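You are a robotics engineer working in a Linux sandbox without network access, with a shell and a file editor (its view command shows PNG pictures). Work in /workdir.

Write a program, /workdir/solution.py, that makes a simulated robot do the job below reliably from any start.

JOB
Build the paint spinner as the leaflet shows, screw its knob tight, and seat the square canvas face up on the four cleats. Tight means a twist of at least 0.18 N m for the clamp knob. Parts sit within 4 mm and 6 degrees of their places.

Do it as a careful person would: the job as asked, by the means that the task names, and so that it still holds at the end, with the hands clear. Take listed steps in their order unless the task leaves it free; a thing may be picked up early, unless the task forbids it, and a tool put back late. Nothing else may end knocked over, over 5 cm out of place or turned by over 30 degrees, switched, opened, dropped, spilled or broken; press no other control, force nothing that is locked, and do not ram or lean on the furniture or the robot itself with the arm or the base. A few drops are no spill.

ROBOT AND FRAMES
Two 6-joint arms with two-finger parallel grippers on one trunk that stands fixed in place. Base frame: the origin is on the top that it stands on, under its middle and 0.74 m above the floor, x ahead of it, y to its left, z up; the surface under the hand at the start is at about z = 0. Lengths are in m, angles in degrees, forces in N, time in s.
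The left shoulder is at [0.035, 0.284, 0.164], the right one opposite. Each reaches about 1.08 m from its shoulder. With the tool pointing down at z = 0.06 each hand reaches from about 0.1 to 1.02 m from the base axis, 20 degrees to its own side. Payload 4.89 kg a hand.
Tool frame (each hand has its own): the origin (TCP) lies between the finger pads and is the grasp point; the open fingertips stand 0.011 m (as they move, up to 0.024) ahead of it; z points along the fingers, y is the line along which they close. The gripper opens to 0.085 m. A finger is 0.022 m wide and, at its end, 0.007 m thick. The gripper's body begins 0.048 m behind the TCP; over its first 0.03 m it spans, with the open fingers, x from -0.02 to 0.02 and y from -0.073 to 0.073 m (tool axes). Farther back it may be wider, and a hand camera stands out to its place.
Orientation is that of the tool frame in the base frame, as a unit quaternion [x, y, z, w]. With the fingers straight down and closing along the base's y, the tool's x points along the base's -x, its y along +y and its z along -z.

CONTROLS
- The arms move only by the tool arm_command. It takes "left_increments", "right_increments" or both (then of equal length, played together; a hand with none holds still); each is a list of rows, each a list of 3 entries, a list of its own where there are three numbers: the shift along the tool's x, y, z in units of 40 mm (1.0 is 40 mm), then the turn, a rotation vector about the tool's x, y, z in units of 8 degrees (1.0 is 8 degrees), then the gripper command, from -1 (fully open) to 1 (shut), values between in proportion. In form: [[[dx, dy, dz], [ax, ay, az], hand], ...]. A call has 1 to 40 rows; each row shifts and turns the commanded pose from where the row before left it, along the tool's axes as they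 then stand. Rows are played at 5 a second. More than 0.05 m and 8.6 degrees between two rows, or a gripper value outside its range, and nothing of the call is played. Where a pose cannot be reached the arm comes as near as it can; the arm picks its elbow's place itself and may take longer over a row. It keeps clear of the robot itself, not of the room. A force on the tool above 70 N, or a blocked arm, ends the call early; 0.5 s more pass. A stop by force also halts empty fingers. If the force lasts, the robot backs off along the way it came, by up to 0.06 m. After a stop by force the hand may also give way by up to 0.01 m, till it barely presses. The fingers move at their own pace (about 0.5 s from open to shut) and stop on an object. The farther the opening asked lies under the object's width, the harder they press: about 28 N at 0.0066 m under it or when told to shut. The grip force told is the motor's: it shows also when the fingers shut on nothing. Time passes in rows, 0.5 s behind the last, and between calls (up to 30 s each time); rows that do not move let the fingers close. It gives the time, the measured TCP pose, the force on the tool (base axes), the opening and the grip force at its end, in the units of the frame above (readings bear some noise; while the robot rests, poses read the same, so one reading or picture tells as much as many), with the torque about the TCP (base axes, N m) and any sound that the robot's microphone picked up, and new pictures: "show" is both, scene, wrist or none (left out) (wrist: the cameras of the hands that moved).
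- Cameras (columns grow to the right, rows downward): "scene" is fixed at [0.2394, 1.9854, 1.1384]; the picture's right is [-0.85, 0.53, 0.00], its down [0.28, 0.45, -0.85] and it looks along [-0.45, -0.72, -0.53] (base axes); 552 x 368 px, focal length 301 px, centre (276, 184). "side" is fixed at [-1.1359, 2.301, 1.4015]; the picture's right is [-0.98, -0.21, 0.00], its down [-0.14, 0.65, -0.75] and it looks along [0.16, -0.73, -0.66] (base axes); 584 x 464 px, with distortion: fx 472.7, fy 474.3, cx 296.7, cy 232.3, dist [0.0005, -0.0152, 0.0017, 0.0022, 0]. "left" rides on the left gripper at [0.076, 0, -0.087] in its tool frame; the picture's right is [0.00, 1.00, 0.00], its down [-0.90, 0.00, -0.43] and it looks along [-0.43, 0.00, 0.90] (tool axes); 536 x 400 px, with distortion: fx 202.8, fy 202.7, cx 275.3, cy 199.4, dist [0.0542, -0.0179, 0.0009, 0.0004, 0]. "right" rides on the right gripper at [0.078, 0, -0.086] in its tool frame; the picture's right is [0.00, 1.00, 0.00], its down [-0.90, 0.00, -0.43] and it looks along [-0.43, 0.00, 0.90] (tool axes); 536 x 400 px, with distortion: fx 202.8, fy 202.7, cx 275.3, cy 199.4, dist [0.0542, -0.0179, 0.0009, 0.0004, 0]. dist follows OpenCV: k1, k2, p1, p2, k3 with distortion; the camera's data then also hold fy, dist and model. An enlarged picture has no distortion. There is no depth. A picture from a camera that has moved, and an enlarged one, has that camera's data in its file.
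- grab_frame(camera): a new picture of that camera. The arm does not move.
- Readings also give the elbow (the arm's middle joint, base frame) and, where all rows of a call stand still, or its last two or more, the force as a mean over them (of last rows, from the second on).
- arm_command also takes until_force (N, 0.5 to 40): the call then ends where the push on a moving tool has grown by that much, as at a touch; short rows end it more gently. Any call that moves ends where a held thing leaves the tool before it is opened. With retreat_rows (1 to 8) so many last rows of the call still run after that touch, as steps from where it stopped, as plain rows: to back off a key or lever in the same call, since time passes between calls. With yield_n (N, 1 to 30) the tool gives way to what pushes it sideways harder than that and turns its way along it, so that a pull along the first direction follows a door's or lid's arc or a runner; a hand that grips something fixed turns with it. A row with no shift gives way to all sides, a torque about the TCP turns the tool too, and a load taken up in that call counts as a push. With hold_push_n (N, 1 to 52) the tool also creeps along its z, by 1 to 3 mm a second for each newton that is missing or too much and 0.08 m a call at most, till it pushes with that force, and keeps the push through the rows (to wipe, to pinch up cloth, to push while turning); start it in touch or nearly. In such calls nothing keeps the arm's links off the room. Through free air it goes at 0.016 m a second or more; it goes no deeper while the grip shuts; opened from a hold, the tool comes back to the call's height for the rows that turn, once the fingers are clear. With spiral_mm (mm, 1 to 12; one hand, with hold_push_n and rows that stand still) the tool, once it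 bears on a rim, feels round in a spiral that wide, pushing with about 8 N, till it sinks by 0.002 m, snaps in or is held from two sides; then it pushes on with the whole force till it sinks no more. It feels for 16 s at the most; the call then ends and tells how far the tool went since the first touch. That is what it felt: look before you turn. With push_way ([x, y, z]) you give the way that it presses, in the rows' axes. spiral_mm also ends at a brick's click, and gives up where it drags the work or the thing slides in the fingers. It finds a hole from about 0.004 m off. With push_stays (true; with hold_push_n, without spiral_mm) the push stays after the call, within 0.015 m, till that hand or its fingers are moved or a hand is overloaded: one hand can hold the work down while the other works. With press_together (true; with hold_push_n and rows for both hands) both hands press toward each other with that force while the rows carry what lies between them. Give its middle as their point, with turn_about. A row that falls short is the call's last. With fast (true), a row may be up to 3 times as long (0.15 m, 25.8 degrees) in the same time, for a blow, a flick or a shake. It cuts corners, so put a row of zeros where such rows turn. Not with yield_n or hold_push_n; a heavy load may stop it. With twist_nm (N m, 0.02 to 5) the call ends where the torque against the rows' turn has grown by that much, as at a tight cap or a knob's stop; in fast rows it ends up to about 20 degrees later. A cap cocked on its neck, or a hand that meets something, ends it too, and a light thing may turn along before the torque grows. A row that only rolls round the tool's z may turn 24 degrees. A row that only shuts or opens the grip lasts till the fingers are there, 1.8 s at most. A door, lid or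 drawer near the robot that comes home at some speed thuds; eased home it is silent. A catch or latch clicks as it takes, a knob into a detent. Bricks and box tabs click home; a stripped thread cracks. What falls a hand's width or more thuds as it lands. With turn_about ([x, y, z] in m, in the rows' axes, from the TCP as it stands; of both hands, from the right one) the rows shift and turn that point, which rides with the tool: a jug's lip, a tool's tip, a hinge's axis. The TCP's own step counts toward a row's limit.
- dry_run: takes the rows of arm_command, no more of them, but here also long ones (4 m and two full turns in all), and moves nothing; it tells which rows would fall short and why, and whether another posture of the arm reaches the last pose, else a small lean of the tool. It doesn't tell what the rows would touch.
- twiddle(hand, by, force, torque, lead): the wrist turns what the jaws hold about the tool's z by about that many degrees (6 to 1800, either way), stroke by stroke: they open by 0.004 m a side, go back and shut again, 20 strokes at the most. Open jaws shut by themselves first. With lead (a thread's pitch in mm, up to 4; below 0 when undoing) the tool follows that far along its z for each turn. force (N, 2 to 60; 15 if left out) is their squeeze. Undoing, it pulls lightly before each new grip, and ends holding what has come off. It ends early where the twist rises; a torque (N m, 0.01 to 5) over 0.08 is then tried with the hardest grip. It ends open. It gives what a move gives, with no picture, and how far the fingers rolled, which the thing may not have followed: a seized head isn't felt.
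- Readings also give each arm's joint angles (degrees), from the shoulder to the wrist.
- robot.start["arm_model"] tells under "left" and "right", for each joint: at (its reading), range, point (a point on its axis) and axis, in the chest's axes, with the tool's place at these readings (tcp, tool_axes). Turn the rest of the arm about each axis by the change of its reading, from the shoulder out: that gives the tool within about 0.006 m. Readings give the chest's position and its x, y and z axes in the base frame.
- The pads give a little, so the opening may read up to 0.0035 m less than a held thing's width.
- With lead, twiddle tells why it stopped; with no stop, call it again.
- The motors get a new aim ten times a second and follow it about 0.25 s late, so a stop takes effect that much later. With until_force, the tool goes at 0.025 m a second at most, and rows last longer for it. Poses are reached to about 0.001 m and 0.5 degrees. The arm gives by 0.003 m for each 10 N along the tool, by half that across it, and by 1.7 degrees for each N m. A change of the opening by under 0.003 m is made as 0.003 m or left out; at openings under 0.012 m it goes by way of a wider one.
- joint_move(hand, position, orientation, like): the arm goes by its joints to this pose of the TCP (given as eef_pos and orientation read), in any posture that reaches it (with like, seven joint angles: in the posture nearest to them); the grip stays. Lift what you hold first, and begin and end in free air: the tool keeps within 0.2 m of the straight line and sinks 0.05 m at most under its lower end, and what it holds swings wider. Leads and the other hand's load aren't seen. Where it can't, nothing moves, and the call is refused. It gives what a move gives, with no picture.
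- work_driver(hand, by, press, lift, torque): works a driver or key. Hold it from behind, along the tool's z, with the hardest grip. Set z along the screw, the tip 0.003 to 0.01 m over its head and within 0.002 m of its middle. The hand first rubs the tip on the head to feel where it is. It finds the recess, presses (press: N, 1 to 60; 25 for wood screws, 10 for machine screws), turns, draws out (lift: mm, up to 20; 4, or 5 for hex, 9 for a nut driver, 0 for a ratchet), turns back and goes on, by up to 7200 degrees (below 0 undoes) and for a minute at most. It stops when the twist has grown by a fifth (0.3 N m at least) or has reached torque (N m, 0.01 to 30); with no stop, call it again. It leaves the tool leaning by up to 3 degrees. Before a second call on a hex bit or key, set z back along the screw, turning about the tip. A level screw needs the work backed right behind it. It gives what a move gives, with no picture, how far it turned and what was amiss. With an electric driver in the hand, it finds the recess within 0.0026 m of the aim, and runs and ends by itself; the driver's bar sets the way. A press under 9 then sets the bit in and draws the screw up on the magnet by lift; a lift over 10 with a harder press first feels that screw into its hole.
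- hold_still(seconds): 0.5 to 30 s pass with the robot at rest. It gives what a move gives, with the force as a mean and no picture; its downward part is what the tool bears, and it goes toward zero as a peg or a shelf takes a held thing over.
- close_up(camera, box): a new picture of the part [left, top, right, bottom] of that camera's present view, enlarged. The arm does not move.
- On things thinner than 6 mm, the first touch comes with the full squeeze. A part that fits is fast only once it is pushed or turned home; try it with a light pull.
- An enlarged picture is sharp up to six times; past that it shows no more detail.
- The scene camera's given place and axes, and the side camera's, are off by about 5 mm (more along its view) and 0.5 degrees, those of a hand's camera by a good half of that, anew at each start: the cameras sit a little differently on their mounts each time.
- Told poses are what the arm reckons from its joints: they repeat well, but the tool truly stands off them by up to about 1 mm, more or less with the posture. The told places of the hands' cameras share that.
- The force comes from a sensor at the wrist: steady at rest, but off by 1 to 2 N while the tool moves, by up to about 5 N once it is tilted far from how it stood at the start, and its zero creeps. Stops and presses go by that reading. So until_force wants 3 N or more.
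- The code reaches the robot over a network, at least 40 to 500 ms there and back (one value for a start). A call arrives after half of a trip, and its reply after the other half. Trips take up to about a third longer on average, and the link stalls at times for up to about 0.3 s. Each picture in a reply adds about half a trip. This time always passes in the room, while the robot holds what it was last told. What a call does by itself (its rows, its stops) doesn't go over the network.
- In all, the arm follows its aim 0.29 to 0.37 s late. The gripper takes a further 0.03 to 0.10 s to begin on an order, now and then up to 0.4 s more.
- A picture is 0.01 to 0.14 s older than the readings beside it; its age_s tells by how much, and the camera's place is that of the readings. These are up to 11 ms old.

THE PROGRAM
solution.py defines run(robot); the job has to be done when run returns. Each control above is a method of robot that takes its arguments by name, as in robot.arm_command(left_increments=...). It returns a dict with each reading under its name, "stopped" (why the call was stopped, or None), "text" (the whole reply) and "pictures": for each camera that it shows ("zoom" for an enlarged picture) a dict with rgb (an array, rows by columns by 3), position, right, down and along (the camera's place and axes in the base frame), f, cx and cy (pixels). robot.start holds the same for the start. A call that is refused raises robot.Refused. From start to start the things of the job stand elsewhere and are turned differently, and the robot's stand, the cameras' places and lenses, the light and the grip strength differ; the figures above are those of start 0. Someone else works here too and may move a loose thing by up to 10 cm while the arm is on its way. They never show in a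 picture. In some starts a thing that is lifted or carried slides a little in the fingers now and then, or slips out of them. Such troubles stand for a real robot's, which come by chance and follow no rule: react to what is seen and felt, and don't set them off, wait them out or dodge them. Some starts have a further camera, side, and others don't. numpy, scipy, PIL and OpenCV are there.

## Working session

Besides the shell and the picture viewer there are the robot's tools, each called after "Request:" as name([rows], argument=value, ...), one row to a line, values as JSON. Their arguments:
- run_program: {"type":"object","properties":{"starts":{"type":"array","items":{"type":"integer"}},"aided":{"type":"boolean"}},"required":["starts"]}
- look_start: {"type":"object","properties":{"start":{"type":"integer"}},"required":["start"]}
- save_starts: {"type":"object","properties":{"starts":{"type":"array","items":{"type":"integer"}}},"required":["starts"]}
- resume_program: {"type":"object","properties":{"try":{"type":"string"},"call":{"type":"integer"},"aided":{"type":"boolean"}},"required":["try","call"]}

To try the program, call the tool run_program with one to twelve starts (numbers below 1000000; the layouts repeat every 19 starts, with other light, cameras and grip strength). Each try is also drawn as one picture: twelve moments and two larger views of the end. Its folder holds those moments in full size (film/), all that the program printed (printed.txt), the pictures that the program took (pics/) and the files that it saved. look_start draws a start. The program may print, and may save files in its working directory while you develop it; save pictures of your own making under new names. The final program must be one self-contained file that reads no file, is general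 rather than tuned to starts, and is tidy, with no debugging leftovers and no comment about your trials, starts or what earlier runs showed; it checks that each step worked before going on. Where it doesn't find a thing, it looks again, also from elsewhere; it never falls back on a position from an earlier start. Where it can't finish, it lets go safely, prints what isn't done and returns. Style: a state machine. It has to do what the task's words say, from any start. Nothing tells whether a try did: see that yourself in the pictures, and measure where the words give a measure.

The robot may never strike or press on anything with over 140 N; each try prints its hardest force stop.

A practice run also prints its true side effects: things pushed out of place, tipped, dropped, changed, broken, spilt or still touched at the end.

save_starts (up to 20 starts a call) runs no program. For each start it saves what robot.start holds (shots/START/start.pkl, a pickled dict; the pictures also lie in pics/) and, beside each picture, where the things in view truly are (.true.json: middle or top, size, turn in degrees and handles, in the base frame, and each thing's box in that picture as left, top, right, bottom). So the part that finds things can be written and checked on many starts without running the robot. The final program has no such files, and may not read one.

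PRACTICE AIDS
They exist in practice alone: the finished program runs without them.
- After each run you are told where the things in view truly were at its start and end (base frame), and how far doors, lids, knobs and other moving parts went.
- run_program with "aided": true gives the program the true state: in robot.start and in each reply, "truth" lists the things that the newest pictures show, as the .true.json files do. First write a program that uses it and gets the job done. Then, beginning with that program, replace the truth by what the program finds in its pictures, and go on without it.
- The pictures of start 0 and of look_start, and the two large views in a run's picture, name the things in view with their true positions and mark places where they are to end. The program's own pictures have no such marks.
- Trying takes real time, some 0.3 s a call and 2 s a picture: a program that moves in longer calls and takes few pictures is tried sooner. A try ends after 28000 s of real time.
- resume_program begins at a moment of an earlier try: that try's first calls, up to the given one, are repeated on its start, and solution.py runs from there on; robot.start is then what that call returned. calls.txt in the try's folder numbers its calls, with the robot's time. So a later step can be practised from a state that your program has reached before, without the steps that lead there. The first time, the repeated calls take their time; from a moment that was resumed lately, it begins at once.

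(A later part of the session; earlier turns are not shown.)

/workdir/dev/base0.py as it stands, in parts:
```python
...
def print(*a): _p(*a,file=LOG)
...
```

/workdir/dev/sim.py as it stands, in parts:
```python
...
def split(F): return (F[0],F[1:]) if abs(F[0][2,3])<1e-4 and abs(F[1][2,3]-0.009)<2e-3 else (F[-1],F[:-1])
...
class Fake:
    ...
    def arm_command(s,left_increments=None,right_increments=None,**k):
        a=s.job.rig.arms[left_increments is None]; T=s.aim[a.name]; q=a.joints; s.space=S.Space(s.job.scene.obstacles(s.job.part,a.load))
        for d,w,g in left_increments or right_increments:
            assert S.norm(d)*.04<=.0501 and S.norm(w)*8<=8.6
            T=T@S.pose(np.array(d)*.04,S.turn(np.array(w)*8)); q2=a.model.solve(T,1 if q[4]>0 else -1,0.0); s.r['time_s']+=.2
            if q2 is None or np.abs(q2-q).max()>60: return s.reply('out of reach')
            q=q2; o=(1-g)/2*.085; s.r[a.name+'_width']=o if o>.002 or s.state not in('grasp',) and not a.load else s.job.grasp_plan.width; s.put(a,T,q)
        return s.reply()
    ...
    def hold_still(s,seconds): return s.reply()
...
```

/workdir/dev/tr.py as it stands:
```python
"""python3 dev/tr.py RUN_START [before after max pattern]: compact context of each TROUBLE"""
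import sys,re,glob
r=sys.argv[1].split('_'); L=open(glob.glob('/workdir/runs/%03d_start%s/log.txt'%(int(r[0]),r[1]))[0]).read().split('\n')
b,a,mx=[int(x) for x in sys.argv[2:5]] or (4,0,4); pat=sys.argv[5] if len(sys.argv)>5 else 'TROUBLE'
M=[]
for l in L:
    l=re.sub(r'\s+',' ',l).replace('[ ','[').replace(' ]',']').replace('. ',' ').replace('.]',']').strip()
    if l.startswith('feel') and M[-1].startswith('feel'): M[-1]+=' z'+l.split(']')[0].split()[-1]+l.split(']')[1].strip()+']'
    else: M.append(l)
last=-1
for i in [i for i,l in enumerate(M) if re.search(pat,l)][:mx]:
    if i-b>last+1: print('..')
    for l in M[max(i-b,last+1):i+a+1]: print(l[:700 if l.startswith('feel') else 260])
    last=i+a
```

```bash
cd /workdir && cat src/b_arm.py && sed -n 1,246p src/d_shapes.py
```

```text
# -------------------------------------------------------------------------------------------- arms

FULL_OPENING = 0.085
JOINTS = (0, 1, 3, 4, 5, 6)         # of the seven that are told, the third does not move


def fingertip_reach(opening):
    """How far the fingertips stand ahead of the TCP; they swing forward as they close."""
    return float(np.interp(opening, (0, 0.015, 0.03, 0.045, 0.06, 0.072, 0.085),
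                           (0.024, 0.0243, 0.0237, 0.022, 0.0192, 0.016, 0.0112)))


class Kinematics:
    """Closed-form model of one six-joint arm, with its lengths taken from the robot's arm model."""

    def __init__(self, model, chest):
        points, axes = np.array(model["point"]) + chest, np.array(model["axis"])
        across = axes[1]
        self.side = -np.sign(axes[0][2])
        self.base = points[0]
        self.upper = norm(np.cross(points[3] - points[1], across))
        self.fore = norm(np.cross(points[4] - points[3], across))
        self.offset = abs((points[5] - points[0]) @ across)
        self.wrist = abs((points[6] - points[5]) @ axes[5])
        self.hand = abs((np.array(model["tcp"]) + chest - points[5]) @ axes[6])
        self.limits = np.array(model["range"])[list(JOINTS)]

    def _plane(self, first_joint):
        ahead = heading(-self.side * first_joint)
        return ahead, self.side * np.array([ahead[1], -ahead[0], 0.0])

    def _chain(self, q):
        ahead, inward = self._plane(q[0])
        lift, bend, pitch, roll = np.radians([q[1], q[1] + q[2], q[1] + q[2] - q[3], q[4]])
        elbow = self.base + self.upper * (np.cos(lift) * UP + np.sin(lift) * ahead)
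        wrist = elbow + self.fore * (np.cos(bend) * UP + np.sin(bend) * ahead)
        link = np.cos(pitch) * ahead - np.sin(pitch) * UP
        along = np.cos(roll) * inward - np.sin(roll) * (np.cos(pitch) * UP + np.sin(pitch) * ahead)
        return inward, elbow, wrist, link, along

    def forward(self, q):
        inward, _, wrist, link, along = self._chain(q)
        x = turn(-self.side * q[5] * along) @ -link
        position = wrist + self.offset * inward + self.wrist * link + self.hand * along
        return pose(position, np.column_stack([x, np.cross(along, x), along]))

    def solve(self, tool, branch=1, margin=4.0):
        """Joint angles with the elbow up and the fifth joint of the sign `branch`, or None."""
        along = tool[:3, 2]
        centre = tool[:3, 3] - self.hand * along - self.base
        radius = norm(centre[:2])
        if radius < self.offset + 0.03:
            return None
        first = wrap(-self.side * azimuth_of(centre) - np.degrees(np.arcsin(self.offset / radius)))
        ahead, inward = self._plane(first)
        pitch = np.arctan2(-branch * along @ ahead, -branch * along[2])
        link = np.cos(pitch) * ahead - np.sin(pitch) * UP
        wrist = centre - self.wrist * link
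        out, up = wrist @ ahead, wrist[2]
        cosine = (out ** 2 + up ** 2 - self.upper ** 2 - self.fore ** 2) / (2 * self.upper * self.fore)
        if abs(cosine) > 0.985:
            return None
        bend = np.arccos(cosine)
        lift = np.arctan2(out, up) - np.arctan2(self.fore * np.sin(bend), self.upper + self.fore * cosine)
        roll = branch * np.arccos(np.clip(along @ inward, -1, 1))
        last = -self.side * np.arctan2(link @ tool[:3, 1], -link @ tool[:3, 0])
        q = np.r_[first, np.degrees([lift, bend, lift + bend - pitch, roll, last])]
        q[3] = self.limits[3, 0] + (q[3] - self.limits[3, 0]) % 360
        within = np.all(q > self.limits[:, 0] + margin) and np.all(q < self.limits[:, 1] - margin)
        return q if within else None

    def spheres(self, q):
        """The links as rows of (x, y, z, radius): those up to the elbow, and those beyond it."""
        inward, elbow, wrist, link, along = self._chain(q)
        second = wrist + self.offset * inward
        third = second + self.wrist * link

        def rods(*ends):
            return np.vstack([np.c_[np.linspace(a, b, n), np.full(n, r)] for a, b, n, r in ends])

        inner = rods((self.base * (1, 1, 0), self.base + 0.02 * UP, 5, 0.068),
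                     (self.base, self.base + 0.16 * inward, 5, 0.064),
                     (self.base + 0.138 * inward, elbow + 0.138 * inward, 11, 0.054),
                     (elbow, elbow + 0.16 * inward, 4, 0.064))
        outer = rods((elbow, wrist, 11, 0.045), (wrist - 0.02 * inward, second, 5, 0.043),
                     (second - 0.025 * link, third, 4, 0.043), (third - 0.025 * along, third + 0.14 * along, 6, 0.043))
        return inner, outer


class Arm:
    """One arm: its readings, the pose that it was last told, and its basic moves."""

    def __init__(self, rig, name):
        self.rig, self.name = rig, name
        start = rig.robot.start
        self.model = Kinematics(start["arm_model"][name], np.array(start["chest position"]))
        self.aim = self.tool
        self.opening = self.width
        self.load = None            # the part in the fingers
        self.grip = None            # its pose in the tool frame
        self.camera = Camera(self, start["pictures"][name])

    def _reading(self, key):
        return self.rig.readings[f"{self.name}_{key}"]

    @property
    def tool(self):
        return pose(self._reading("eef_pos"), Rotation.from_quat(self._reading("orientation")).as_matrix())

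    @property
    def joints(self):
        return np.array(self._reading("joint angles"))[list(JOINTS)]

    @property
    def branch(self):
        return 1 if self.joints[4] >= 0 else -1

    @property
    def force(self):
        return np.array(self._reading("contact_force"))

    @property
    def torque(self):
        return np.array(self._reading("ft_torque"))

    @property
    def width(self):
        return self._reading("width")

    @property
    def other(self):
        return next(arm for arm in self.rig.arms if arm is not self)

    def _rows(self, poses):
        jaws = float(np.clip(1 - 2 * self.opening / FULL_OPENING, -1, 1))
        steps = [inverse(a) @ b for a, b in zip([self.aim] + poses, poses)]
        return [[(s[:3, 3] / 0.04).tolist(), (turn_vector(s[:3, :3]) / 8).tolist(), jaws] for s in steps]

    def _divide(self, waypoints, step):
        poses, last = [], self.aim
        for goal in waypoints:
            shift, spin = goal[:3, 3] - last[:3, 3], turn_vector(last[:3, :3].T @ goal[:3, :3])
            count = max(1, int(np.ceil(max(norm(shift) / step, norm(spin) / 8) - 1e-6)))
            poses += [pose(last[:3, 3] + shift * k, last[:3, :3] @ turn(spin * k))
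                      for k in np.arange(1, count + 1) / count]
            last = goal
        return poses

    def move(self, *waypoints, step=0.03, **options):
        """Goes straight from waypoint to waypoint; tells whether something stopped the tool."""
        poses = self._divide(waypoints, step)
        for first in range(0, len(poses), 40):
            chunk = poses[first:first + 40]
            reply = self.rig.call("arm_command", **{f"{self.name}_increments": self._rows(chunk)}, **options)
            short = "out of reach" in reply["text"]
            self.aim = self.tool if reply["stopped"] or short or "yield_n" in options else chunk[-1]
            self.check_load()
            if short:
                raise Trouble(f"the {self.name} arm cannot reach its pose")
            if reply["stopped"]:
                return True
        return False

    def glide(self, *waypoints, step=0.03):
        """A move through free air, which nothing should stop."""
        if self.move(*waypoints, step=step):
            raise Trouble(f"the {self.name} arm was stopped on its way")
        self._rein_in(0.001, 0.5)

    def _rein_in(self, slack, angle_slack):
        """Keeps the reckoned aim within the given slack of where the tool is read to be."""
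        shift = self.tool[:3, 3] - self.aim[:3, 3]
        spin = turn_vector(self.tool[:3, :3] @ self.aim[:3, :3].T)
        shift, spin = shift * (np.abs(shift) > slack), spin * (np.abs(spin) > angle_slack)
        shift, spin = shift - 0.3 * slack * np.sign(shift), spin - 0.3 * angle_slack * np.sign(spin)
        self.aim = pose(self.aim[:3, 3] + shift, turn(spin) @ self.aim[:3, :3])
        return bool(shift.any() or spin.any())

    def settle(self, goal, step=0.015):
        """Goes to a pose in free air as exactly as the arm's steps allow."""
        for _ in range(3):
            if self.move(goal, goal, goal, step=step):
                raise Trouble(f"the {self.name} arm was stopped on its way")
            if not self._rein_in(0.00065, 0.4):
                break

    def swing_to(self, tool, joints):
        """Goes by the joints, as it must where the wrist passes through its straight posture."""
        reply = self.rig.call("joint_move", hand=self.name, position=tool[:3, 3].tolist(),
                              orientation=Rotation.from_matrix(tool[:3, :3]).as_quat().tolist(),
                              like=np.insert(joints, 2, 0.0).tolist())
        self.aim = self.tool
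        self.check_load()
        if reply["stopped"]:
            raise Trouble(f"the {self.name} arm was stopped on its way")

    def jaws(self, opening):
        self.opening = opening
        self.move(self.aim)

    def feel(self, goal):
        """Takes one small step and gives the force that bears on the tool once it rests."""
        self.move(*[goal] * 5)
        return np.array(self.rig.readings.get(f"{self.name}_mean force", self.force))

    @contextlib.contextmanager
    def as_if_holding(self, part, grip):
        self.load, self.grip = part, grip
        try:
            yield
        finally:
            self.load = None

    def check_load(self):
        if self.load is not None and self.width < 0.004:
            raise Dropped(f"the {self.load.name} slipped out of the fingers")


class Rig:
    """The robot with its newest readings."""

    def __init__(self, robot):
        self.robot = robot
        self.readings = robot.start
        self.left, self.right = self.arms = [Arm(self, "left"), Arm(self, "right")]

    def call(self, control, **arguments):
        try:
            reply = getattr(self.robot, control)(**arguments)
        except self.robot.Refused as refusal:
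            raise Trouble(f"{control} was refused: {refusal}") from None
        if "left_eef_pos" in reply:
            self.readings = reply
            for arm in self.arms:
                if arm.load:
                    arm.load.pose = arm.tool @ arm.grip
        return reply



# ------------------------------------------------------------------------------------------ shapes

class Solid:
    """A convex body, given by its corners."""

    def __init__(self, corners):
        hull = ConvexHull(corners)
        self.corners, self.triangles = hull.points[hull.vertices], hull.points[hull.simplices]
        self.planes = hull.equations[np.unique(hull.equations.round(4), axis=0, return_index=True)[1]]
        self.middle = (self.corners.min(0) + self.corners.max(0)) / 2
        self.radius = np.linalg.norm(self.corners - self.middle, axis=1).max()

    def distance(self, points):
        """A lower bound of each point's distance; it is negative inside."""
        return (points @ self.planes[:, :3].T + self.planes[:, 3]).max(1)

    def hides(self, points, eye, grown):
        """Which points the body, grown all round by so much, hides from the eye."""
        here = points @ self.planes[:, :3].T + self.planes[:, 3] - grown
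        slope = self.planes[:, :3] @ eye + self.planes[:, 3] - grown - here
        crossing = -here / np.where(np.abs(slope) < 1e-12, 1e-12, slope)
        enters = np.where(slope <= -1e-12, crossing, 0).max(1, initial=0)
        return enters < np.where(slope > -1e-12, crossing, 1).min(1, initial=1)

    def edges(self):
        touches = np.abs(self.corners @ self.planes[:, :3].T + self.planes[:, 3]) < 1e-6
        return [(self.corners[a], self.corners[b]) for a, b in itertools.combinations(range(len(touches)), 2)
                if (touches[a] & touches[b]).sum() >= 2]

    def skin(self, spacing):
        """Points all over the surface."""
        points = [self.corners]
        for a, b, c in self.triangles:
            n = int(np.ceil(max(norm(b - a), norm(c - a), norm(c - b)) / spacing * 1.3))
            i, j = np.nonzero(np.add.outer(np.arange(n + 1), np.arange(n + 1)) <= n)
            points.append(a + np.outer(i / n, b - a) + np.outer(j / n, c - a))
        points = np.vstack(points)
        return points[np.unique(np.round(points / (0.7 * spacing)), axis=0, return_index=True)[1]]


def block(xs, ys, zs):
    """A box between the given bounds, in millimetres like the solids below."""
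    return Solid(np.array(list(itertools.product(xs, ys, zs))) * MM)


def prism(outline, ends, axis=2):
    return Solid(np.array([np.insert(np.array(corner, float), axis, end) for corner in outline for end in ends]) * MM)


def lathe(profile, at=(0, 0), sides=24):
    """A turned body; the profile lists (radius, height)."""
    rim = np.array([heading(a) for a in np.arange(sides) * 360 / sides])
    return Solid(np.vstack([rim * r + (*at, z) for r, z in profile]) * MM)


class Shape:
    """A rigid thing as convex solids, with the edges that show in pictures.

    `turned` are profiles about its z axis, `blocks` solids with sharp edges, `bulk` solids whose
    edges do not show; `rings` (x, radius, z) and `lines` are further edges, all in millimetres.
    Of a `rounded` shape only the silhouette shows.
    """

    def __init__(self, name, colour=None, turned=(), blocks=(), bulk=(), rings=(), lines=(), symmetry=0,
                 rounded=False):
        self.name, self.colour, self.symmetry, self.rounded = name, colour, symmetry, rounded
        self.solids = [lathe(profile) for profile in turned] + list(blocks) + list(bulk)
        self.corners = np.vstack([solid.corners for solid in self.solids])
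        self.middle = (self.corners.min(0) + self.corners.max(0)) / 2
        self.height = self.corners[:, 2].max()
        self.radius = np.linalg.norm(self.corners - self.middle, axis=1).max()
        spacing = np.clip(self.radius / 14, 1.5 * MM, 4 * MM)
        points, tangents, flanks = [np.empty((0, 3))], [np.empty((0, 3))], [np.empty((0, 3))]
        for x, r, z in np.array(list(rings) + [(0, *p) for profile in turned for p in profile]).reshape(-1, 3) * MM:
            count = max(16, int(2 * np.pi * r / spacing))
            rim = np.array([heading(a) for a in np.arange(count) * 360 / count])
            points.append(rim * r + (x, 0, z))
            tangents.append(np.cross(UP, rim))
        for a, b in [edge for solid in blocks for edge in solid.edges()] + list(np.array(lines) * MM):
            points.append(self._spread(a, b, spacing))
            tangents.append(np.tile(unit(b - a), (len(points[-1]), 1)))
        for profile in turned:
            for a, b in zip(np.array(profile[:-1]) * MM, np.array(profile[1:]) * MM):
                along = self._spread(a, b, spacing)
                flanks.append(np.c_[along, np.full(len(along), (b[0] - a[0]) / (b[1] - a[1]))])
        self.points, self.tangents, self.flanks = np.vstack(points), np.vstack(tangents), np.vstack(flanks)

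    @staticmethod
    def _spread(a, b, spacing):
        count = int(round(norm(b - a) / spacing))
        return a + np.outer((np.arange(count) + 0.5) / max(count, 1), b - a)

    def skin(self):
        return np.vstack([solid.skin(0.012 if self.radius > 0.06 else 0.008) for solid in self.solids])

    def outline(self, eye):
        """The points of its edges that show from this eye, and the edges' directions, in its frame."""
        r, z, slope = self.flanks.T
        cosine = (r + slope * (eye[2] - z)) / max(norm(eye[:2]), 1e-6)
        r, z, slope, cosine = (np.tile(v[np.abs(cosine) < 0.95], 2) for v in (r, z, slope, cosine))
        angle = np.arctan2(eye[1], eye[0]) + np.arccos(cosine) * np.repeat((-1, 1), len(r) // 2)
        rim = np.c_[np.cos(angle), np.sin(angle), 0 * angle]
        points = np.vstack([self.points, rim * r[:, None] + np.outer(z, UP)])
        tangents = np.vstack([self.tangents, unit(rim * slope[:, None] + UP)])
        shows = ~self.hides(points + 4 * MM * self.rounded * unit(points - eye), eye, -0.06 * MM)
        return points[shows], tangents[shows]

    def hides(self, points, eye, grown):
        hidden, rays = np.zeros(len(points), bool), unit(points - eye)
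        for solid in self.solids:
            to = solid.middle - eye
            near = ~hidden & (to @ to - (rays @ to) ** 2 < (solid.radius + 2 * abs(grown)) ** 2)
            if near.any():
                hidden[near] = solid.hides(points[near], eye, grown)
        return hidden

    def distance(self, points):
        return np.min([solid.distance(points) for solid in self.solids], axis=0)


ARM_HOLES = (48, 69, 90, 111)       # mm from the middle of an arm; the cleats go into the second
HOLE_RINGS = ((5.6, 12), (4.25, 10.7), (4.25, 0))
THREAD_PITCH = 1.25                 # mm


def arm_shape(name, colour, notch_up):
    low, high = (0, 6) if notch_up else (6, 12)
    face = 12 if notch_up else 0
    sides = [((-122, 12 - face), (122, 12 - face)), ((-11.5, 6), (11.5, 6))]
    sides += [((s * x, z), (s * x2, z2)) for s in (-1, 1)
              for x, z, x2, z2 in ((11.5, face, 122, face), (122, 0, 122, 12), (11.5, 6, 11.5, face))]
    lines = [((x, y, z), (x2, y, z2)) for y in (-11, 11) for (x, z), (x2, z2) in sides]
    lines += [((s * x, -11, z), (s * x, 11, z)) for s in (-1, 1) for x, z in ((122, 0), (122, 12), (11.5, face))]
    return Shape(name, colour, symmetry=180, lines=lines,
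                 bulk=[block((-122, -11.5), (-11, 11), (0, 12)), block((11.5, 122), (-11, 11), (0, 12)),
                       block((-12, 12), (-11, 11), (low, high))],
                 rings=[(s * x, r, z) for s in (-1, 1) for x in ARM_HOLES for r, z in HOLE_RINGS]
                 + [(0, 4.4, high), (0, 5.7, low)])


FOOT = Shape("foot", "blue", turned=[[(67.5, 0), (67.5, 7), (30, 19)], [(17, 19), (17, 24)],
                                     [(6, 24), (6, 54.5), (4.5, 56)]])
SPINDLE_TIP = Shape("spindle", turned=[[(6, 54.5), (4.5, 56)]])
BEARING = Shape("bearing", "grey", turned=[[(15.9, 0), (15.9, 10)]],
                rings=[(0, 7.2, 0), (0, 15.9, 3.4), (0, 15.9, 6.6), (0, 7.2, 10)])
LUG = np.array([(x, y, z) for near, z in ((11.5, 32), (11.5, 39.7), (13.3, 42.5))
                for x, y in ((near, near), (near, 26.1), (26.1, near))]) * MM
HUB = Shape("hub", "teal", symmetry=90, rings=[(0, 7.5, 0)],
            turned=[[(14.8, 0), (14.8, 25.5)], [(29, 25.5), (29, 32)], [(4, 32), (4, 58.5), (3.1, 59.5)]],
            blocks=[Solid(LUG * (a, b, 1)) for a in (-1, 1) for b in (-1, 1)])
LOWER_ARM = arm_shape("lower arm", "white", notch_up=True)
UPPER_ARM = arm_shape("upper arm", "yellow", notch_up=False)
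HOLE = Shape("hole", bulk=[block((-6, 6), (-6, 6), (10, 10.6))], rings=[(0, r, z) for r, z in HOLE_RINGS[:2]])
WASHER = Shape("washer", "brass", turned=[[(15, 0), (15.5, 0.5), (15.5, 3.5), (15, 4)]],
               rings=[(0, 5.5, 0), (0, 5.5, 4)])
KNOB = Shape("knob", "black", turned=[[(9, 0), (9, 4.6)], [(17.6, 4.6), (17.3, 16)]], rings=[(0, 5.2, 0), (0, 4.3, 16)])
CLEAT = Shape("cleat", "red", turned=[[(2.6, 0), (3.95, 1.4), (3.95, 10.9)], [(9.35, 10.9), (9.35, 34.4)],
                                      [(13.6, 34.4), (13.4, 37.6)], [(5, 37.6), (5, 45.1), (2, 48)]])
CANVAS = Shape("canvas", "white", symmetry=90, rounded=True, blocks=[block((-75.3, 75.3), (-75.3, 75.3), (0, 17))],
               lines=4 * [((x, y, 0), (x, y, 17)) for x in (-75.3, 75.3) for y in (-75.3, 75.3)])   # to weigh more

BOARD_SIZE = np.array([330, 820, 9]) * MM
WASHER_STAND = np.array([-110, -180, 17]) * MM
RACK = pose(np.array([93.5, -250, 85]) * MM, turn((0, 0, -90)) @ turn((90, 0, 0)))       # how the board's rack holds the canvas
BUSHES = Shape("bushes", bulk=[lathe([(12.5, 9), (12.5, 21)], (-30, y), 8) for y in (-170, -225, -280, -335)])
BOARD = Shape("board", blocks=[block((-165, 165), (-410, 410), (0, 9))], bulk=BUSHES.solids
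              + [lathe([(6, 9), (6, 34)], (-100, 290), 8), lathe([(11, 9), (11, 17), (3, 28)], (-110, -180), 8)]
              + [block((x, x + 8), (-300, -200), (9, 34)) for x in (67.5, 94.5)])
LEAFLETS = Shape("leaflets", bulk=[prism([(168, 0), (168, 8), (345, 270), (385, 270), (385, 0)], (-275, 760), axis=1)])
ROOM = Shape("room", bulk=[block((-450, 400), (-800, 900), (-500, 0)), block((375, 900), (-1500, 1500), (0, 1500)),
                           block((-1200, 900), (-1300, -745), (0, 1500))])
MAST = Shape("camera mast", bulk=[lathe([(48, 0), (48, 45), (35, 95)], sides=12), block((-75, 88), (-32, 32), (90, 135)),
                                  prism([(-22, 100), (28, 100), (-90, 950), (-150, 950)], (-24, 24), axis=1)])


@functools.cache
def finger_shape(opening):
    """The fingers and the palm in the tool frame, opened to so many whole millimetres."""
    half, tip = opening / 2, fingertip_reach(opening * MM) / MM
    knuckle = np.interp(opening, (0, 45, 85), (62, 68, 69)), np.interp(opening, (0, 45, 85), (-69, -80, -93))
    pad = [(half, tip), (half + 7.5, tip), (half + 7.5, tip - 38), (half, tip - 38)]
    joint = [(half + y, tip - z) for y, z in ((2, 20), (9, 20), (31, 46), (31, 56), (2, 52))]
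    link = [(half + 2, tip - 39), (half + 13, tip - 39), (half + 14, tip - 48), (19, -82), (6, -76)]
    lever = [(half + 19, tip - 50), (half + 31, tip - 50), knuckle, (30, -92), (30, -76)]
    fingers = [prism([(side * y, z) for y, z in outline], (-x, x), axis=0)
               for side in (-1, 1) for outline, x in ((pad, 11), (joint, 13.5), (link, 19.5), (lever, 14))]
    return Shape("fingers", bulk=fingers + [block((-35, 35), (-39, 39), (-105, -68))])


WRIST = Shape("wrist and camera", bulk=[
    lathe([(40, -160), (40, -95)], sides=12), block((-57, -36), (-18, 18), (-124, -75)),
    prism([(62, -92), (88, -78), (102, -104), (38, -134), (38, -116)], (-15, 15), axis=1)])


class Thing:
    """A shape at a pose; the pose is None while it is not known."""

    def __init__(self, shape, place=None):
        self.shape, self.name, self.pose = shape, shape.name, place

    @property
    def middle(self):
        return apply(self.pose, self.shape.middle)

    @property
    def corners(self):
        return apply(self.pose, self.shape.corners)

    def hides(self, points, eye, grown=0.7 * MM):
        back = inverse(self.pose)
        return self.shape.hides(apply(back, points), apply(back, eye), grown)

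    def distance(self, points):
        return self.shape.distance(apply(inverse(self.pose), points))


class Group:
    """Things that keep their places to each other, to be fitted as one shape."""

    def __init__(self, things):
        self.things, self.middle = things, things[0].middle

    def outline(self, eye):
        pieces = []
        for thing in self.things:
            points, tangents = thing.shape.outline(apply(inverse(thing.pose), eye))
            piece = np.c_[apply(thing.pose, points), tangents @ thing.pose[:3, :3].T]
            for other in self.things:
                if other is not thing:
                    piece = piece[~other.hides(piece[:, :3], eye, -0.06 * MM)]
            pieces.append(piece)
        return np.hsplit(np.vstack(pieces), 2)


def most_like(shape, place, model):
    """Of the poses in which a shape looks just as at `place`, the one turned most like `model`."""
    relative = place[:3, :3].T @ model[:3, :3]
    spin = np.degrees(np.arctan2(relative[1, 0] - relative[0, 1], relative[0, 0] + relative[1, 1]))
    return place @ upright((0, 0, 0), spin - wrap(spin, shape.symmetry) if shape.symmetry else spin)


def fingers_at(tool, opening):
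    return Thing(finger_shape(int(np.clip(round(opening / MM), 0, 85))), tool)
```

```bash
cd /workdir && cat dev/x_drop2.py dev/x_rel.py dev/resume.py; sed -n 380,392p runs/042_start19/calls.txt | cut -c1-250
```

```text
def run(robot):
    job=restore(robot,RUN,CALL); arm=job.arm; arm.aim=arm.tool; arm.load=None; rng=np.random.default_rng(SEED); t00=time.time()
    def T():
        r=_call(arm.rig,'grab_frame',camera=arm.other.name); D={t['name']:t for t in r['truth']}; c,l=D['square canvas'],D['lower arm']
        ok=all(t['centre'][2]>0.09 and t['tilt']<4 for t in r['truth'] if 'canvas' in t['name']) and c['centre'][2]<0.1235
        return ok,upright(c['centre'],c['yaw']),upright(np.r_[l['centre'][:2],0.122],c['yaw']+wrap(l['yaw']+44.5-c['yaw'],90)),r['truth']
    z0=arm.aim[2,3]-0.004
    arm.settle(shifted(arm.aim,(FALL-4)*MM*UP),step=0.001)
    for n in range(ROUNDS):
        w=[]
        for s in (3,5):
            t0=time.time(); _call(arm.rig,'hold_still',seconds=s); w.append(round((time.time()-t0)/s,2))
        arm.jaws(0.027); ok,C,L,tr=T(); log(n,w,ok,((C-L)[:2,3]*1e3).round())
        if not ok: log([(t['name'][-6:],t['centre'],t['tilt']) for t in tr if 'canvas' in t['name']]); break
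        if time.time()-t00>LIMIT: break
        seat=shifted(arm.aim,(z0-arm.aim[2,3])*UP); up=shifted(L@inverse(C)@seat,FALL*MM*UP)
        play(arm,[(seat,0.027)]*3+[(seat,0)]*3+[(up,0)]*3)
    log('end',n,ok)
def state(job,w,tag):
    sc=job.scene; w.camera.look_at(sc.top,0.14)
    T=TRUTH['last']; log(tag,'v%d'%(NV[0]-1),(job.arm.tool[:3,3]*1e3).round(1),'w%.1f'%(job.arm.width*1e3),job.arm.force,[(t['name'][-6:],(np.array(t['centre'])*1e3).round().astype(int).tolist(),int(t['tilt'])) for t in T if t['name'] in('canvas cleat','square canvas','upper arm')])
def run(robot):
    job=restore(robot,RUN,CALL); arm=job.arm; w=arm.other; arm.aim=arm.tool
    state(job,w,'before')
    arm.load=None; arm.jaws(0.027); state(job,w,'open')
    out=arm.aim@pose(-SIDEWAYS_EXIT*UP); arm.glide(out,out,step=0.015); state(job,w,'out')
    arm.glide(shifted(out,0.04*UP),step=0.015); state(job,w,'up')
import glob, os
def _all(f):
    f=open(f,'rb'); out=[]
    while True:
        try: out.append(pickle.load(f))
        except Exception: return out
def restore(robot,run,call,kind=None):
    d='/workdir/runs/'+run
    class R0: start=pickle.load(open(d+'/start.pkl' if os.path.exists(d+'/start.pkl') else '/workdir/shots/%s/start.pkl'%run.split('start')[1],'rb'))
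    job=Job(R0); job.rig.robot=robot; job.rig.call('hold_still',seconds=0.5); NC[0]=call+1
    e=[e for e in _all(d+'/events.pkl') if e.get('call')==call and kind in(None,e['kind'])][0]; sn=e['before']; sc=job.scene
    sc.board.pose=sc.leaflets.pose=sn['board']; sc.room.pose=upright(sn['board'][:3,3])
    for p,T in zip(sc.parts,sn['poses']): p.pose=T
    sc.seats={sc.parts[k]:next((t.seat for t in LEAFLET if t.shape is sc.parts[k].shape and np.allclose(t.seat,s)),s) for k,s in sn['seats'].items()}; sc.spinner=sn['spinner']
    V=_all(d+'/views.pkl')
    for a in job.rig.arms:
        s=sn['arms'][a.name]; a.aim=s['aim']; a.grip=s['grip']; a.load=s['load'] and sc.parts[s['load']]; a.opening=0 if a.load else s['width']
        a.camera.correction=sn['arms'][a.name].get('corr',([np.eye(4)]+[v['corr'] for v in V if v['hand']==a.name])[-1])
        if a.load: job.arm,job.part=a,a.load
    job.uncalibrated=[]; job.done={LEAFLET[k] for k in e['done']}; job.origin=e['origin']; job.grasp_plan=Grasp(None,0,0); job.pilot.choose_parks(job.rig.arms)
    return job
380 878.2 s arm_command
381 880.0 s arm_command
382 881.7 s arm_command
383 883.4 s arm_command
384 885.1 s arm_command
385 886.9 s arm_command
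386 888.6 s arm_command
387 890.3 s arm_command
388 892.0 s arm_command
389 893.2 s arm_command
390 895.3 s arm_command
391 895.3 s close_up
392 904.7 s arm_command
```

```bash
cd /workdir && cat > solution.py <<'E'
def run(robot):
    r = robot.arm_command(right_increments=[[[0,0,0],[0,0,0],1-2*0.030/0.085]])
    print(r['time_s'], r['right_eef_pos'], r['right_width'], r['right_contact_force'], [x for x in r['text'].split('\n') if not x.startswith(('left_','right_','chest','time_s'))])
    r = robot.grab_frame(camera='left')
    print([(t['name'][-6:],t['centre'],t['tilt']) for t in r['truth'] if 'canvas' in t['name']])
E
```

```text
(no output)
```

Request:
resume_program(try="042_start19", call=388, aided=true)

```text
start 19: the program ran to its end; ended at 893 s after 2 calls; force stops 0; side effects: none; picture: runs/048_start19/film.png
truly, at the start (base frame, m): spinner foot middle [0.404, -0.049, 0.037], turned 136.0 degrees; thrust bearing middle [0.301, 0.145, 0.014], turned 17.0 degrees; spinner hub middle [0.239, 0.3, 0.039], turned 38.0 degrees; lower arm middle [0.484, 0.207, 0.015], turned -96.0 degrees; upper arm middle [0.405, 0.23, 0.015], turned -90.0 degrees; brass washer middle [0.245, -0.215, 0.019], turned -90.0 degrees; canvas cleat middle [0.491, -0.198, 0.033], turned 113.0 degrees; canvas cleat middle [0.381, -0.429, 0.033], turned 124.0 degrees; canvas cleat middle [0.302, -0.416, 0.021], turned 157.0 degrees; canvas cleat middle [0.387, -0.306, 0.033], turned -112.0 degrees; square canvas middle [0.44, -0.285, 0.085], turned -90.0 degrees; spinner leaflet middle [0.63, -0.035, 0.133], turned -90.0 degrees; spinner board middle [0.355, -0.035, 0.017], turned -90.0 degrees
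truly, at the end (base frame, m): spinner foot middle [0.404, -0.049, 0.037], turned 136.0 degrees; thrust bearing middle [0.405, -0.05, 0.038], turned 26.0 degrees; spinner hub middle [0.405, -0.049, 0.073], turned 52.0 degrees; lower arm middle [0.405, -0.049, 0.081], turned -36.0 degrees; upper arm middle [0.405, -0.049, 0.081], turned -128.0 degrees; brass washer middle [0.405, -0.049, 0.089], turned -44.0 degrees; canvas cleat middle [0.407, 0.063, 0.021], turned -161.0 degrees; canvas cleat middle [0.382, 0.08, 0.021], turned 154.0 degrees; canvas cleat middle [0.362, -0.102, 0.1], turned -79.0 degrees; canvas cleat middle [0.447, 0.006, 0.1], turned -108.0 degrees; square canvas middle [0.404, -0.049, 0.122], turned 8.0 degrees; clamp knob middle [0.405, -0.049, 0.099], turned -47.0 degrees; spinner board middle [0.355, -0.035, 0.017], turned -90.0 degrees; spinner leaflet middle [0.63, -0.035, 0.133], turned -90.0 degrees
893.2 [0.3782, 0.0262, 0.1252] 0.03 [-0.1, -2.0, 1.9] ["right joints allow a turn about the tool's z of: [80.0, -260.0]", 'heard: thud']
[(' cleat', [0.417, 0.067, 0.021], 80), (' cleat', [0.385, 0.078, 0.021], 80), (' cleat', [0.362, -0.102, 0.1], 0), (' cleat', [0.447, 0.006, 0.1], 0), ('canvas', [0.404, -0.049, 0.122], 0)]
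```

```bash
cd /workdir && cat > solution.py <<'E'
def run(robot):
    def T():
        r = robot.grab_frame(camera='left')
        print([(t['name'][-6:],t['centre'],t['tilt']) for t in r['truth'] if 'canvas' in t['name']])
    r = robot.hold_still(seconds=0.5)
    print(r['time_s'], r['right_eef_pos'], r['right_width'], r['right_contact_force'], r['right_ft_torque'])
    r = robot.arm_command(right_increments=[[[0,0,0],[0,0,0],1-2*0.030/0.085]])
    print(r['time_s'], r['right_eef_pos'], r['right_width'], r['right_contact_force'], [x for x in r['text'].split('\n') if not x.startswith(('left_','right_','chest','time_s'))])
    T()
E
grep -n "" runs/043_start19/log.txt | cut -c1-420 | head; python3 dev/tr.py 42_19 14 3 1 "#389" | cut -c1-200
```

```text
1:  #1 hold_st right {'seconds': 0.5} [0.3785, 0.0266, 0.1261] F [0.0, -2.1, 1.1] w 0.0168  
2:before v0 [378.5  26.6 126.1] w16.8 [ 0.  -2.1  1.1] [('er arm', [404, -49, 81], 0), (' cleat', [466, -81, 100], 0), (' cleat', [342, -18, 100], 0), (' cleat', [372, -110, 100], 0), (' cleat', [437, 12, 100], 0), ('canvas', [404, -49, 126], 0)]
3:open v1 [377.9  26.  126. ] w27.3 [ 0.2 -2.   2. ] [('er arm', [404, -49, 81], 0), (' cleat', [466, -80, 100], 0), (' cleat', [342, -18, 100], 0), (' cleat', [372, -110, 100], 0), (' cleat', [437, 12, 100], 0), ('canvas', [404, -49, 122], 0)]
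4:out v2 [367.1  59.4 125.8] w27.3 [ 0.2 -2.4  1.5] [('er arm', [404, -49, 81], 0), (' cleat', [466, -80, 100], 0), (' cleat', [342, -18, 100], 0), (' cleat', [372, -110, 100], 0), (' cleat', [437, 12, 100], 0), ('canvas', [404, -49, 122], 0)]
5:up v3 [367.4  59.2 165.8] w27.3 [-0.1 -2.   1.5] [('er arm', [404, -49, 81], 0), (' cleat', [466, -80, 100], 0), (' cleat', [342, -18, 100], 0), (' cleat', [372, -110, 100], 0), (' cleat', [437, 12, 100], 0), ('canvas', [404, -49, 122], 0)]
```

Request:
resume_program(try="042_start19", call=388, aided=true)

```text
start 19: the program ran to its end; ended at 894 s after 3 calls; force stops 0; side effects: none; picture: runs/049_start19/film.png
truly, at the start (base frame, m): spinner foot middle [0.404, -0.049, 0.037], turned 136.0 degrees; thrust bearing middle [0.301, 0.145, 0.014], turned 17.0 degrees; spinner hub middle [0.239, 0.3, 0.039], turned 38.0 degrees; lower arm middle [0.484, 0.207, 0.015], turned -96.0 degrees; upper arm middle [0.405, 0.23, 0.015], turned -90.0 degrees; brass washer middle [0.245, -0.215, 0.019], turned -90.0 degrees; canvas cleat middle [0.491, -0.198, 0.033], turned 113.0 degrees; canvas cleat middle [0.381, -0.429, 0.033], turned 124.0 degrees; canvas cleat middle [0.302, -0.416, 0.021], turned 157.0 degrees; canvas cleat middle [0.387, -0.306, 0.033], turned -112.0 degrees; square canvas middle [0.44, -0.285, 0.085], turned -90.0 degrees; spinner leaflet middle [0.63, -0.035, 0.133], turned -90.0 degrees; spinner board middle [0.355, -0.035, 0.017], turned -90.0 degrees
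truly, at the end (base frame, m): spinner foot middle [0.404, -0.049, 0.037], turned 136.0 degrees; thrust bearing middle [0.404, -0.05, 0.038], turned 26.0 degrees; spinner hub middle [0.404, -0.049, 0.073], turned 62.0 degrees; lower arm middle [0.404, -0.049, 0.081], turned -27.0 degrees; upper arm middle [0.404, -0.049, 0.081], turned -118.0 degrees; brass washer middle [0.404, -0.049, 0.089], turned -34.0 degrees; canvas cleat middle [0.466, -0.08, 0.1], turned 177.0 degrees; canvas cleat middle [0.342, -0.018, 0.1], turned -114.0 degrees; canvas cleat middle [0.372, -0.11, 0.1], turned -71.0 degrees; canvas cleat middle [0.437, 0.012, 0.1], turned -110.0 degrees; square canvas middle [0.404, -0.049, 0.122], turned 18.0 degrees; clamp knob middle [0.404, -0.049, 0.099], turned -38.0 degrees; spinner board middle [0.355, -0.035, 0.017], turned -90.0 degrees; spinner leaflet middle [0.63, -0.035, 0.133], turned -90.0 degrees
893.1 [0.3785, 0.0266, 0.1261] 0.0168 [0.0, -2.1, 1.1] [0.34, 0.17, 0.15]
894.2 [0.378, 0.0258, 0.1262] 0.03 [0.1, -2.1, 2.2] ["right joints allow a turn about the tool's z of: [80.0, -260.0]"]
[(' cleat', [0.466, -0.08, 0.1], 0), (' cleat', [0.342, -0.018, 0.1], 0), (' cleat', [0.372, -0.11, 0.1], 0), (' cleat', [0.437, 0.012, 0.1], 0), ('canvas', [0.404, -0.049, 0.122], 0)]
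```

```bash
cd /workdir && grep -E "#3(7[5-9]|8[0-9]|90) " runs/042_start19/log.txt | cut -c1-220; echo; grep -E "#3(5[2-9]|6[0-6]) " runs/042_start29/log.txt | cut -c1-220; cat dev/trace.py | head -50
```

```text
CHECK canvas #390 t895 cpu48

CHECK canvas #366 t848 cpu42
NAMES={'foot':'spinner foot','bearing':'thrust bearing','hub':'spinner hub','washer':'brass washer','knob':'clamp knob','cleat':'canvas cleat','canvas':'square canvas'}
FITS=[]; EV=open('events.pkl','wb')
_fit=Fit.__init__
def fit_init(self,*a,**k): _fit(self,*a,**k); FITS.append(self.share)
Fit.__init__=fit_init
def vs(part):
    if part.pose is None: return part.name+' None'
    L=[t for t in TRUTH.get('last',[]) if t['name']==NAMES.get(part.name,part.name)]
    o='%s %s t%.0f y%.0f'%(part.name,(part.middle*1e3).round(1),tilt_of(part.pose),yaw_of(part.pose))
    if L:
        t=min(L,key=lambda t:norm(t['centre']-part.middle)); o+=' | err %s t%s y%s'%(((part.middle-t['centre'])*1e3).round(1),t['tilt'],t['yaw'])
    return o
def snap(sc,arms): return dict(board=sc.board.pose,poses=[p.pose for p in sc.parts],seats={sc.parts.index(p):s for p,s in sc.seats.items()},spinner=sc.spinner,arms={a.name:dict(corr=a.camera.correction,tool=a.tool,aim=a.aim,q=a.joints,width=a.width,load=a.load and sc.parts.index(a.load),grip=a.grip) for a in arms})
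def wrap_look(name):
    f=getattr(Lookout,name); static=isinstance(Lookout.__dict__[name],staticmethod)
    def g(self,*a,**k):
        TAG[0]=name; del FITS[:]; sc=self.scene; r='EXC'; n0=NV[0]; before=snap(sc,self.arms)
        part=next((x for x in a if x in sc.parts),None)
        if name=='gauge': part=a[0].load; g0=a[0].grip
        if name in('locate','calibrate'): part=sc.hub if sc.hub in sc.seats else sc.foot
        try: r=f(*a,**k) if static else f(self,*a,**k); return r
        finally:
            x=''
            if name=='gauge': x='d %s r %s w %.1f'%(((apply(a[0].grip,part.shape.middle)-apply(g0,part.shape.middle))*1e3).round(1),turn_vector(a[0].grip[:3,:3]@g0[:3,:3].T).round(1),a[0].width*1e3)
            if part: log('   ',name,'v%d'%(NV[0]-1),'sh %.2f'%max(FITS+[0]),r if isinstance(r,(bool,np.bool_,str)) else '',vs(part),x)
            pickle.dump(dict(kind=name,v0=n0,v1=NV[0],part=part and sc.parts.index(part),before=before,after=snap(sc,self.arms),share=max(FITS+[0]),result=r if isinstance(r,(bool,np.bool_,str)) else None),EV); EV.flush()
    setattr(Lookout,name,g)
for n in('sweep','calibrate','inspect','gauge','locate','is_seated'): wrap_look(n)
def wrap_state(name):
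    f=getattr(Job,name)
    def g(self):
        log(name.upper(),self.to_do[0].shape.name if self.to_do else '','#%d'%NC[0],'t%.0f'%self.rig.readings['time_s'],'cpu%.0f'%time.process_time())
        pickle.dump(dict(kind=name.upper(),call=NC[0],done=[LEAFLET.index(s) for s in self.done],origin=self.origin,before=snap(self.scene,self.rig.arms)),EV); EV.flush()
        try: r=f(self)
        except Trouble as t: log('TROUBLE',name,t); raise
        except Exception: log(traceback.format_exc()); raise
        if name=='plan' and r is State.APPROACH: log('    plan',self.arm.name,'detour' if self.detour else '','cost %.1f+%.1f lean %d/%d w %d'%(self.pick.cost,self.put.cost,lean_of(self.pick.there.tool),lean_of(self.put.there.tool),self.grasp_plan.width*1e3),self.pick.there.q.round(),self.put.there.q.round())
        if name=='survey': log('    ',[(p.name,None if p.pose is None else ((p.middle*1e3).round().astype(int).tolist(),int(tilt_of(p.pose)))) for p in self.scene.parts if p not in self.scene.seats])
        return r
    setattr(Job,name,g)
for s in State:
    if s not in(State.END,State.DECIDE): wrap_state(s.name.lower())
_mc=Lookout.missing_cleats
def missing_cleats(self):
    TAG[0]='under'; n=NV[0]; m=_mc(self); log('    under v%d-%d missing %d'%(n,NV[0]-1,len(m))); return m
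Lookout.missing_cleats=missing_cleats
_feel=Arm.feel
def feel(self,goal):
    f=_feel(self,goal); log('      feel',(self.tool[:3,3]*1e3).round(1),f); return f
Arm.feel=feel
```

```bash
cd /workdir && grep -B9 "CHECK canvas #390" runs/042_start19/log.txt | cut -c1-200; grep -B9 "CHECK canvas #366" runs/042_start29/log.txt | cut -c1-200; cat dev/rec.py | cut -c1-260
```

```text
      feel [378.7  26.3 133.5] [ 0.13 -2.13  0.75]
      feel [378.7  26.3 133.5] [ 0.12 -2.13  0.79]
      feel [378.4  26.5 132.1] [ 0.02 -2.39  0.89]
      feel [378.5  26.6 131.1] [ 0.03 -2.35  1.  ]
      feel [378.6  26.6 129.9] [ 0.06 -2.45  1.17]
      feel [378.4  26.7 128.6] [ 0.22 -2.46  1.23]
      feel [378.3  26.6 127.3] [ 0.17 -2.16  1.05]
      feel [378.3  26.6 127.3] [ 0.18 -2.08  1.06]
      feel [378.5  26.6 126.2] [ 0.03 -2.03  0.95]
CHECK canvas #390 t895 cpu48
      feel [338.6 -34.1 131.9] [-3.03  1.46 -3.5 ]
      feel [338.8 -34.1 130.7] [-3.21  1.55 -3.53]
      feel [338.7 -33.8 129.5] [-3.57  1.7  -3.4 ]
      feel [338.7 -33.8 129.5] [-3.6   1.75 -3.5 ]
      feel [338.5 -34.  128.3] [-3.62  1.66 -3.65]
      feel [338.6 -34.1 127. ] [-3.38  1.79 -3.32]
      feel [338.7 -34.1 125.6] [-3.26  1.95 -3.46]
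      feel [338.4 -34.  124.5] [-3.3   1.87 -3.6 ]
      feel [338.4 -34.  124.5] [-3.31  1.9  -3.61]
CHECK canvas #366 t848 cpu42

# ---- development only
import pickle, time, traceback
np.set_printoptions(precision=4,suppress=True,linewidth=200)
LOG=open('log.txt','w',buffering=1)
def log(*a): print(*a,file=LOG)
VIEWS=open('views.pkl','wb'); NV=[0]; TRUTH={}; TAG=['']; NC=[0]
_call=Rig.call
def call(self,control,**kw):
    r=_call(self,control,**kw); NC[0]+=1
    if r.get('truth') and r.get('pictures'): TRUTH['last']=r['truth']
    if control=='close_up':
        arm=self.left if kw['camera']=='left' else self.right
        p=dict(r['pictures']['zoom']); p['rgb']=cv2.imencode('.png',np.ascontiguousarray(p['rgb']))[1]
        pickle.dump(dict(i=NV[0],tag=TAG[0],pic=p,hand=arm.name,mount=arm.camera.mount,corr=arm.camera.correction,width=arm.width,truth=r.get('truth'),q=arm.joints,call=NC[0]),VIEWS); VIEWS.flush(); NV[0]+=1
    elif control!='dry_run':
        opt={k:v for k,v in kw.items() if 'increments' not in k and k not in('push_way','like','position','orientation')}
        extra=[x for x in r['text'].split('\n') if not x.startswith(('left_','right_','chest','time_s','head','left joints','right joints','stopped'))]
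        if opt or r['stopped'] or extra:
            h=kw.get('hand') or ('left' if 'left_increments' in kw else 'right')
            st=r['stopped']; st='TOUCH' if st and 'changed by as much' in st else st
            log(f'  #{NC[0]}',control[:7],h,opt,r[h+'_eef_pos'],'F',r[h+'_contact_force'],'w',r[h+'_width'],st or '',extra or '')
    return r
Rig.call=call
_rig=Rig.__init__
def rig_init(self,robot):
    pickle.dump(dict(robot.start),open('start.pkl','wb')); _rig(self,robot)
Rig.__init__=rig_init
```

```bash
cd /workdir && ls runs/048_start19 runs/048_start19/film runs/048_start19/pics; cat runs/047_start19/printed.txt
```

```text
runs/048_start19:
calls.txt
film
film.png
pics
printed.txt
solution.py

runs/048_start19/film:
00_890s.png
01_890s.png
02_890s.png
03_890s.png
04_890s.png
05_890s.png
06_893s.png
07_893s.png
08_893s.png
09_893s.png
10_893s.png
11_893s.png

runs/048_start19/pics:
440_left.json
440_left.png
893.2 [0.3782, 0.0262, 0.1252] 0.0273 ["right joints allow a turn about the tool's z of: [80.0, -260.0]"]
[(' cleat', [0.49, 0.087, 0.021], 80), (' cleat', [0.365, 0.076, 0.021], 80), (' cleat', [0.362, -0.104, 0.1], 0), (' cleat', [0.448, 0.006, 0.101], 7), ('canvas', [0.418, -0.044, 0.127], 5)]
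```

View /workdir/runs/048_start19/film.png

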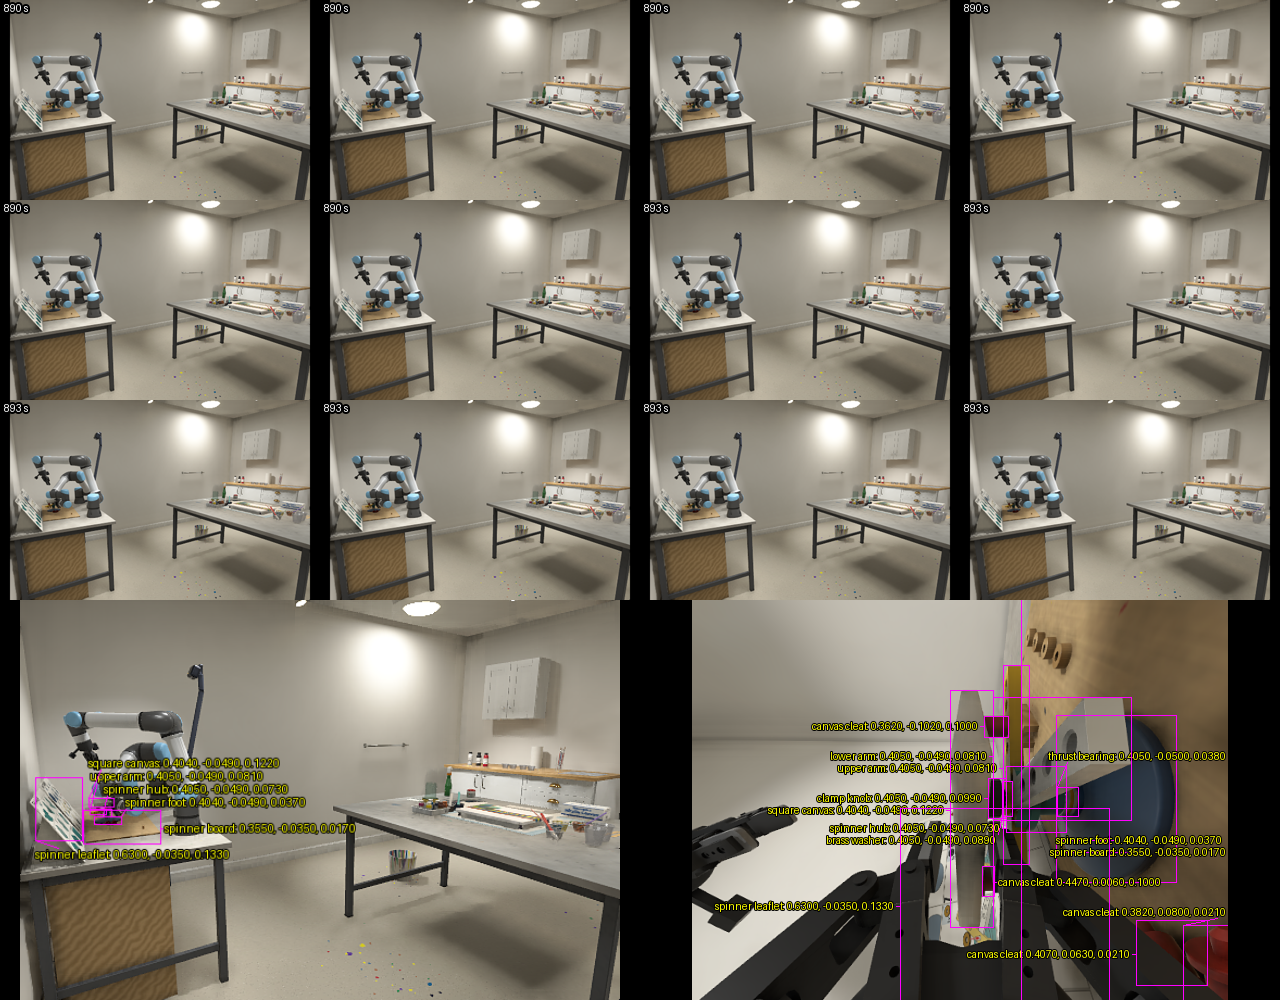

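```bash
cd /workdir && cat > solution.py <<'E'
import time
def run(robot):
    def T():
        r = robot.grab_frame(camera='left')
        print([(t['name'][-6:],t['centre'],t['tilt']) for t in r['truth'] if 'canvas' in t['name']])
    time.sleep(0.9)
    r = robot.arm_command(right_increments=[[[0,0,0],[0,0,0],1-2*0.030/0.085]])
    print(r['time_s'], r['right_eef_pos'], r['right_width'], r['right_contact_force'], [x for x in r['text'].split('\n') if not x.startswith(('left','right','chest','time_s'))])
    T()
E
```

```text
(no output)
```

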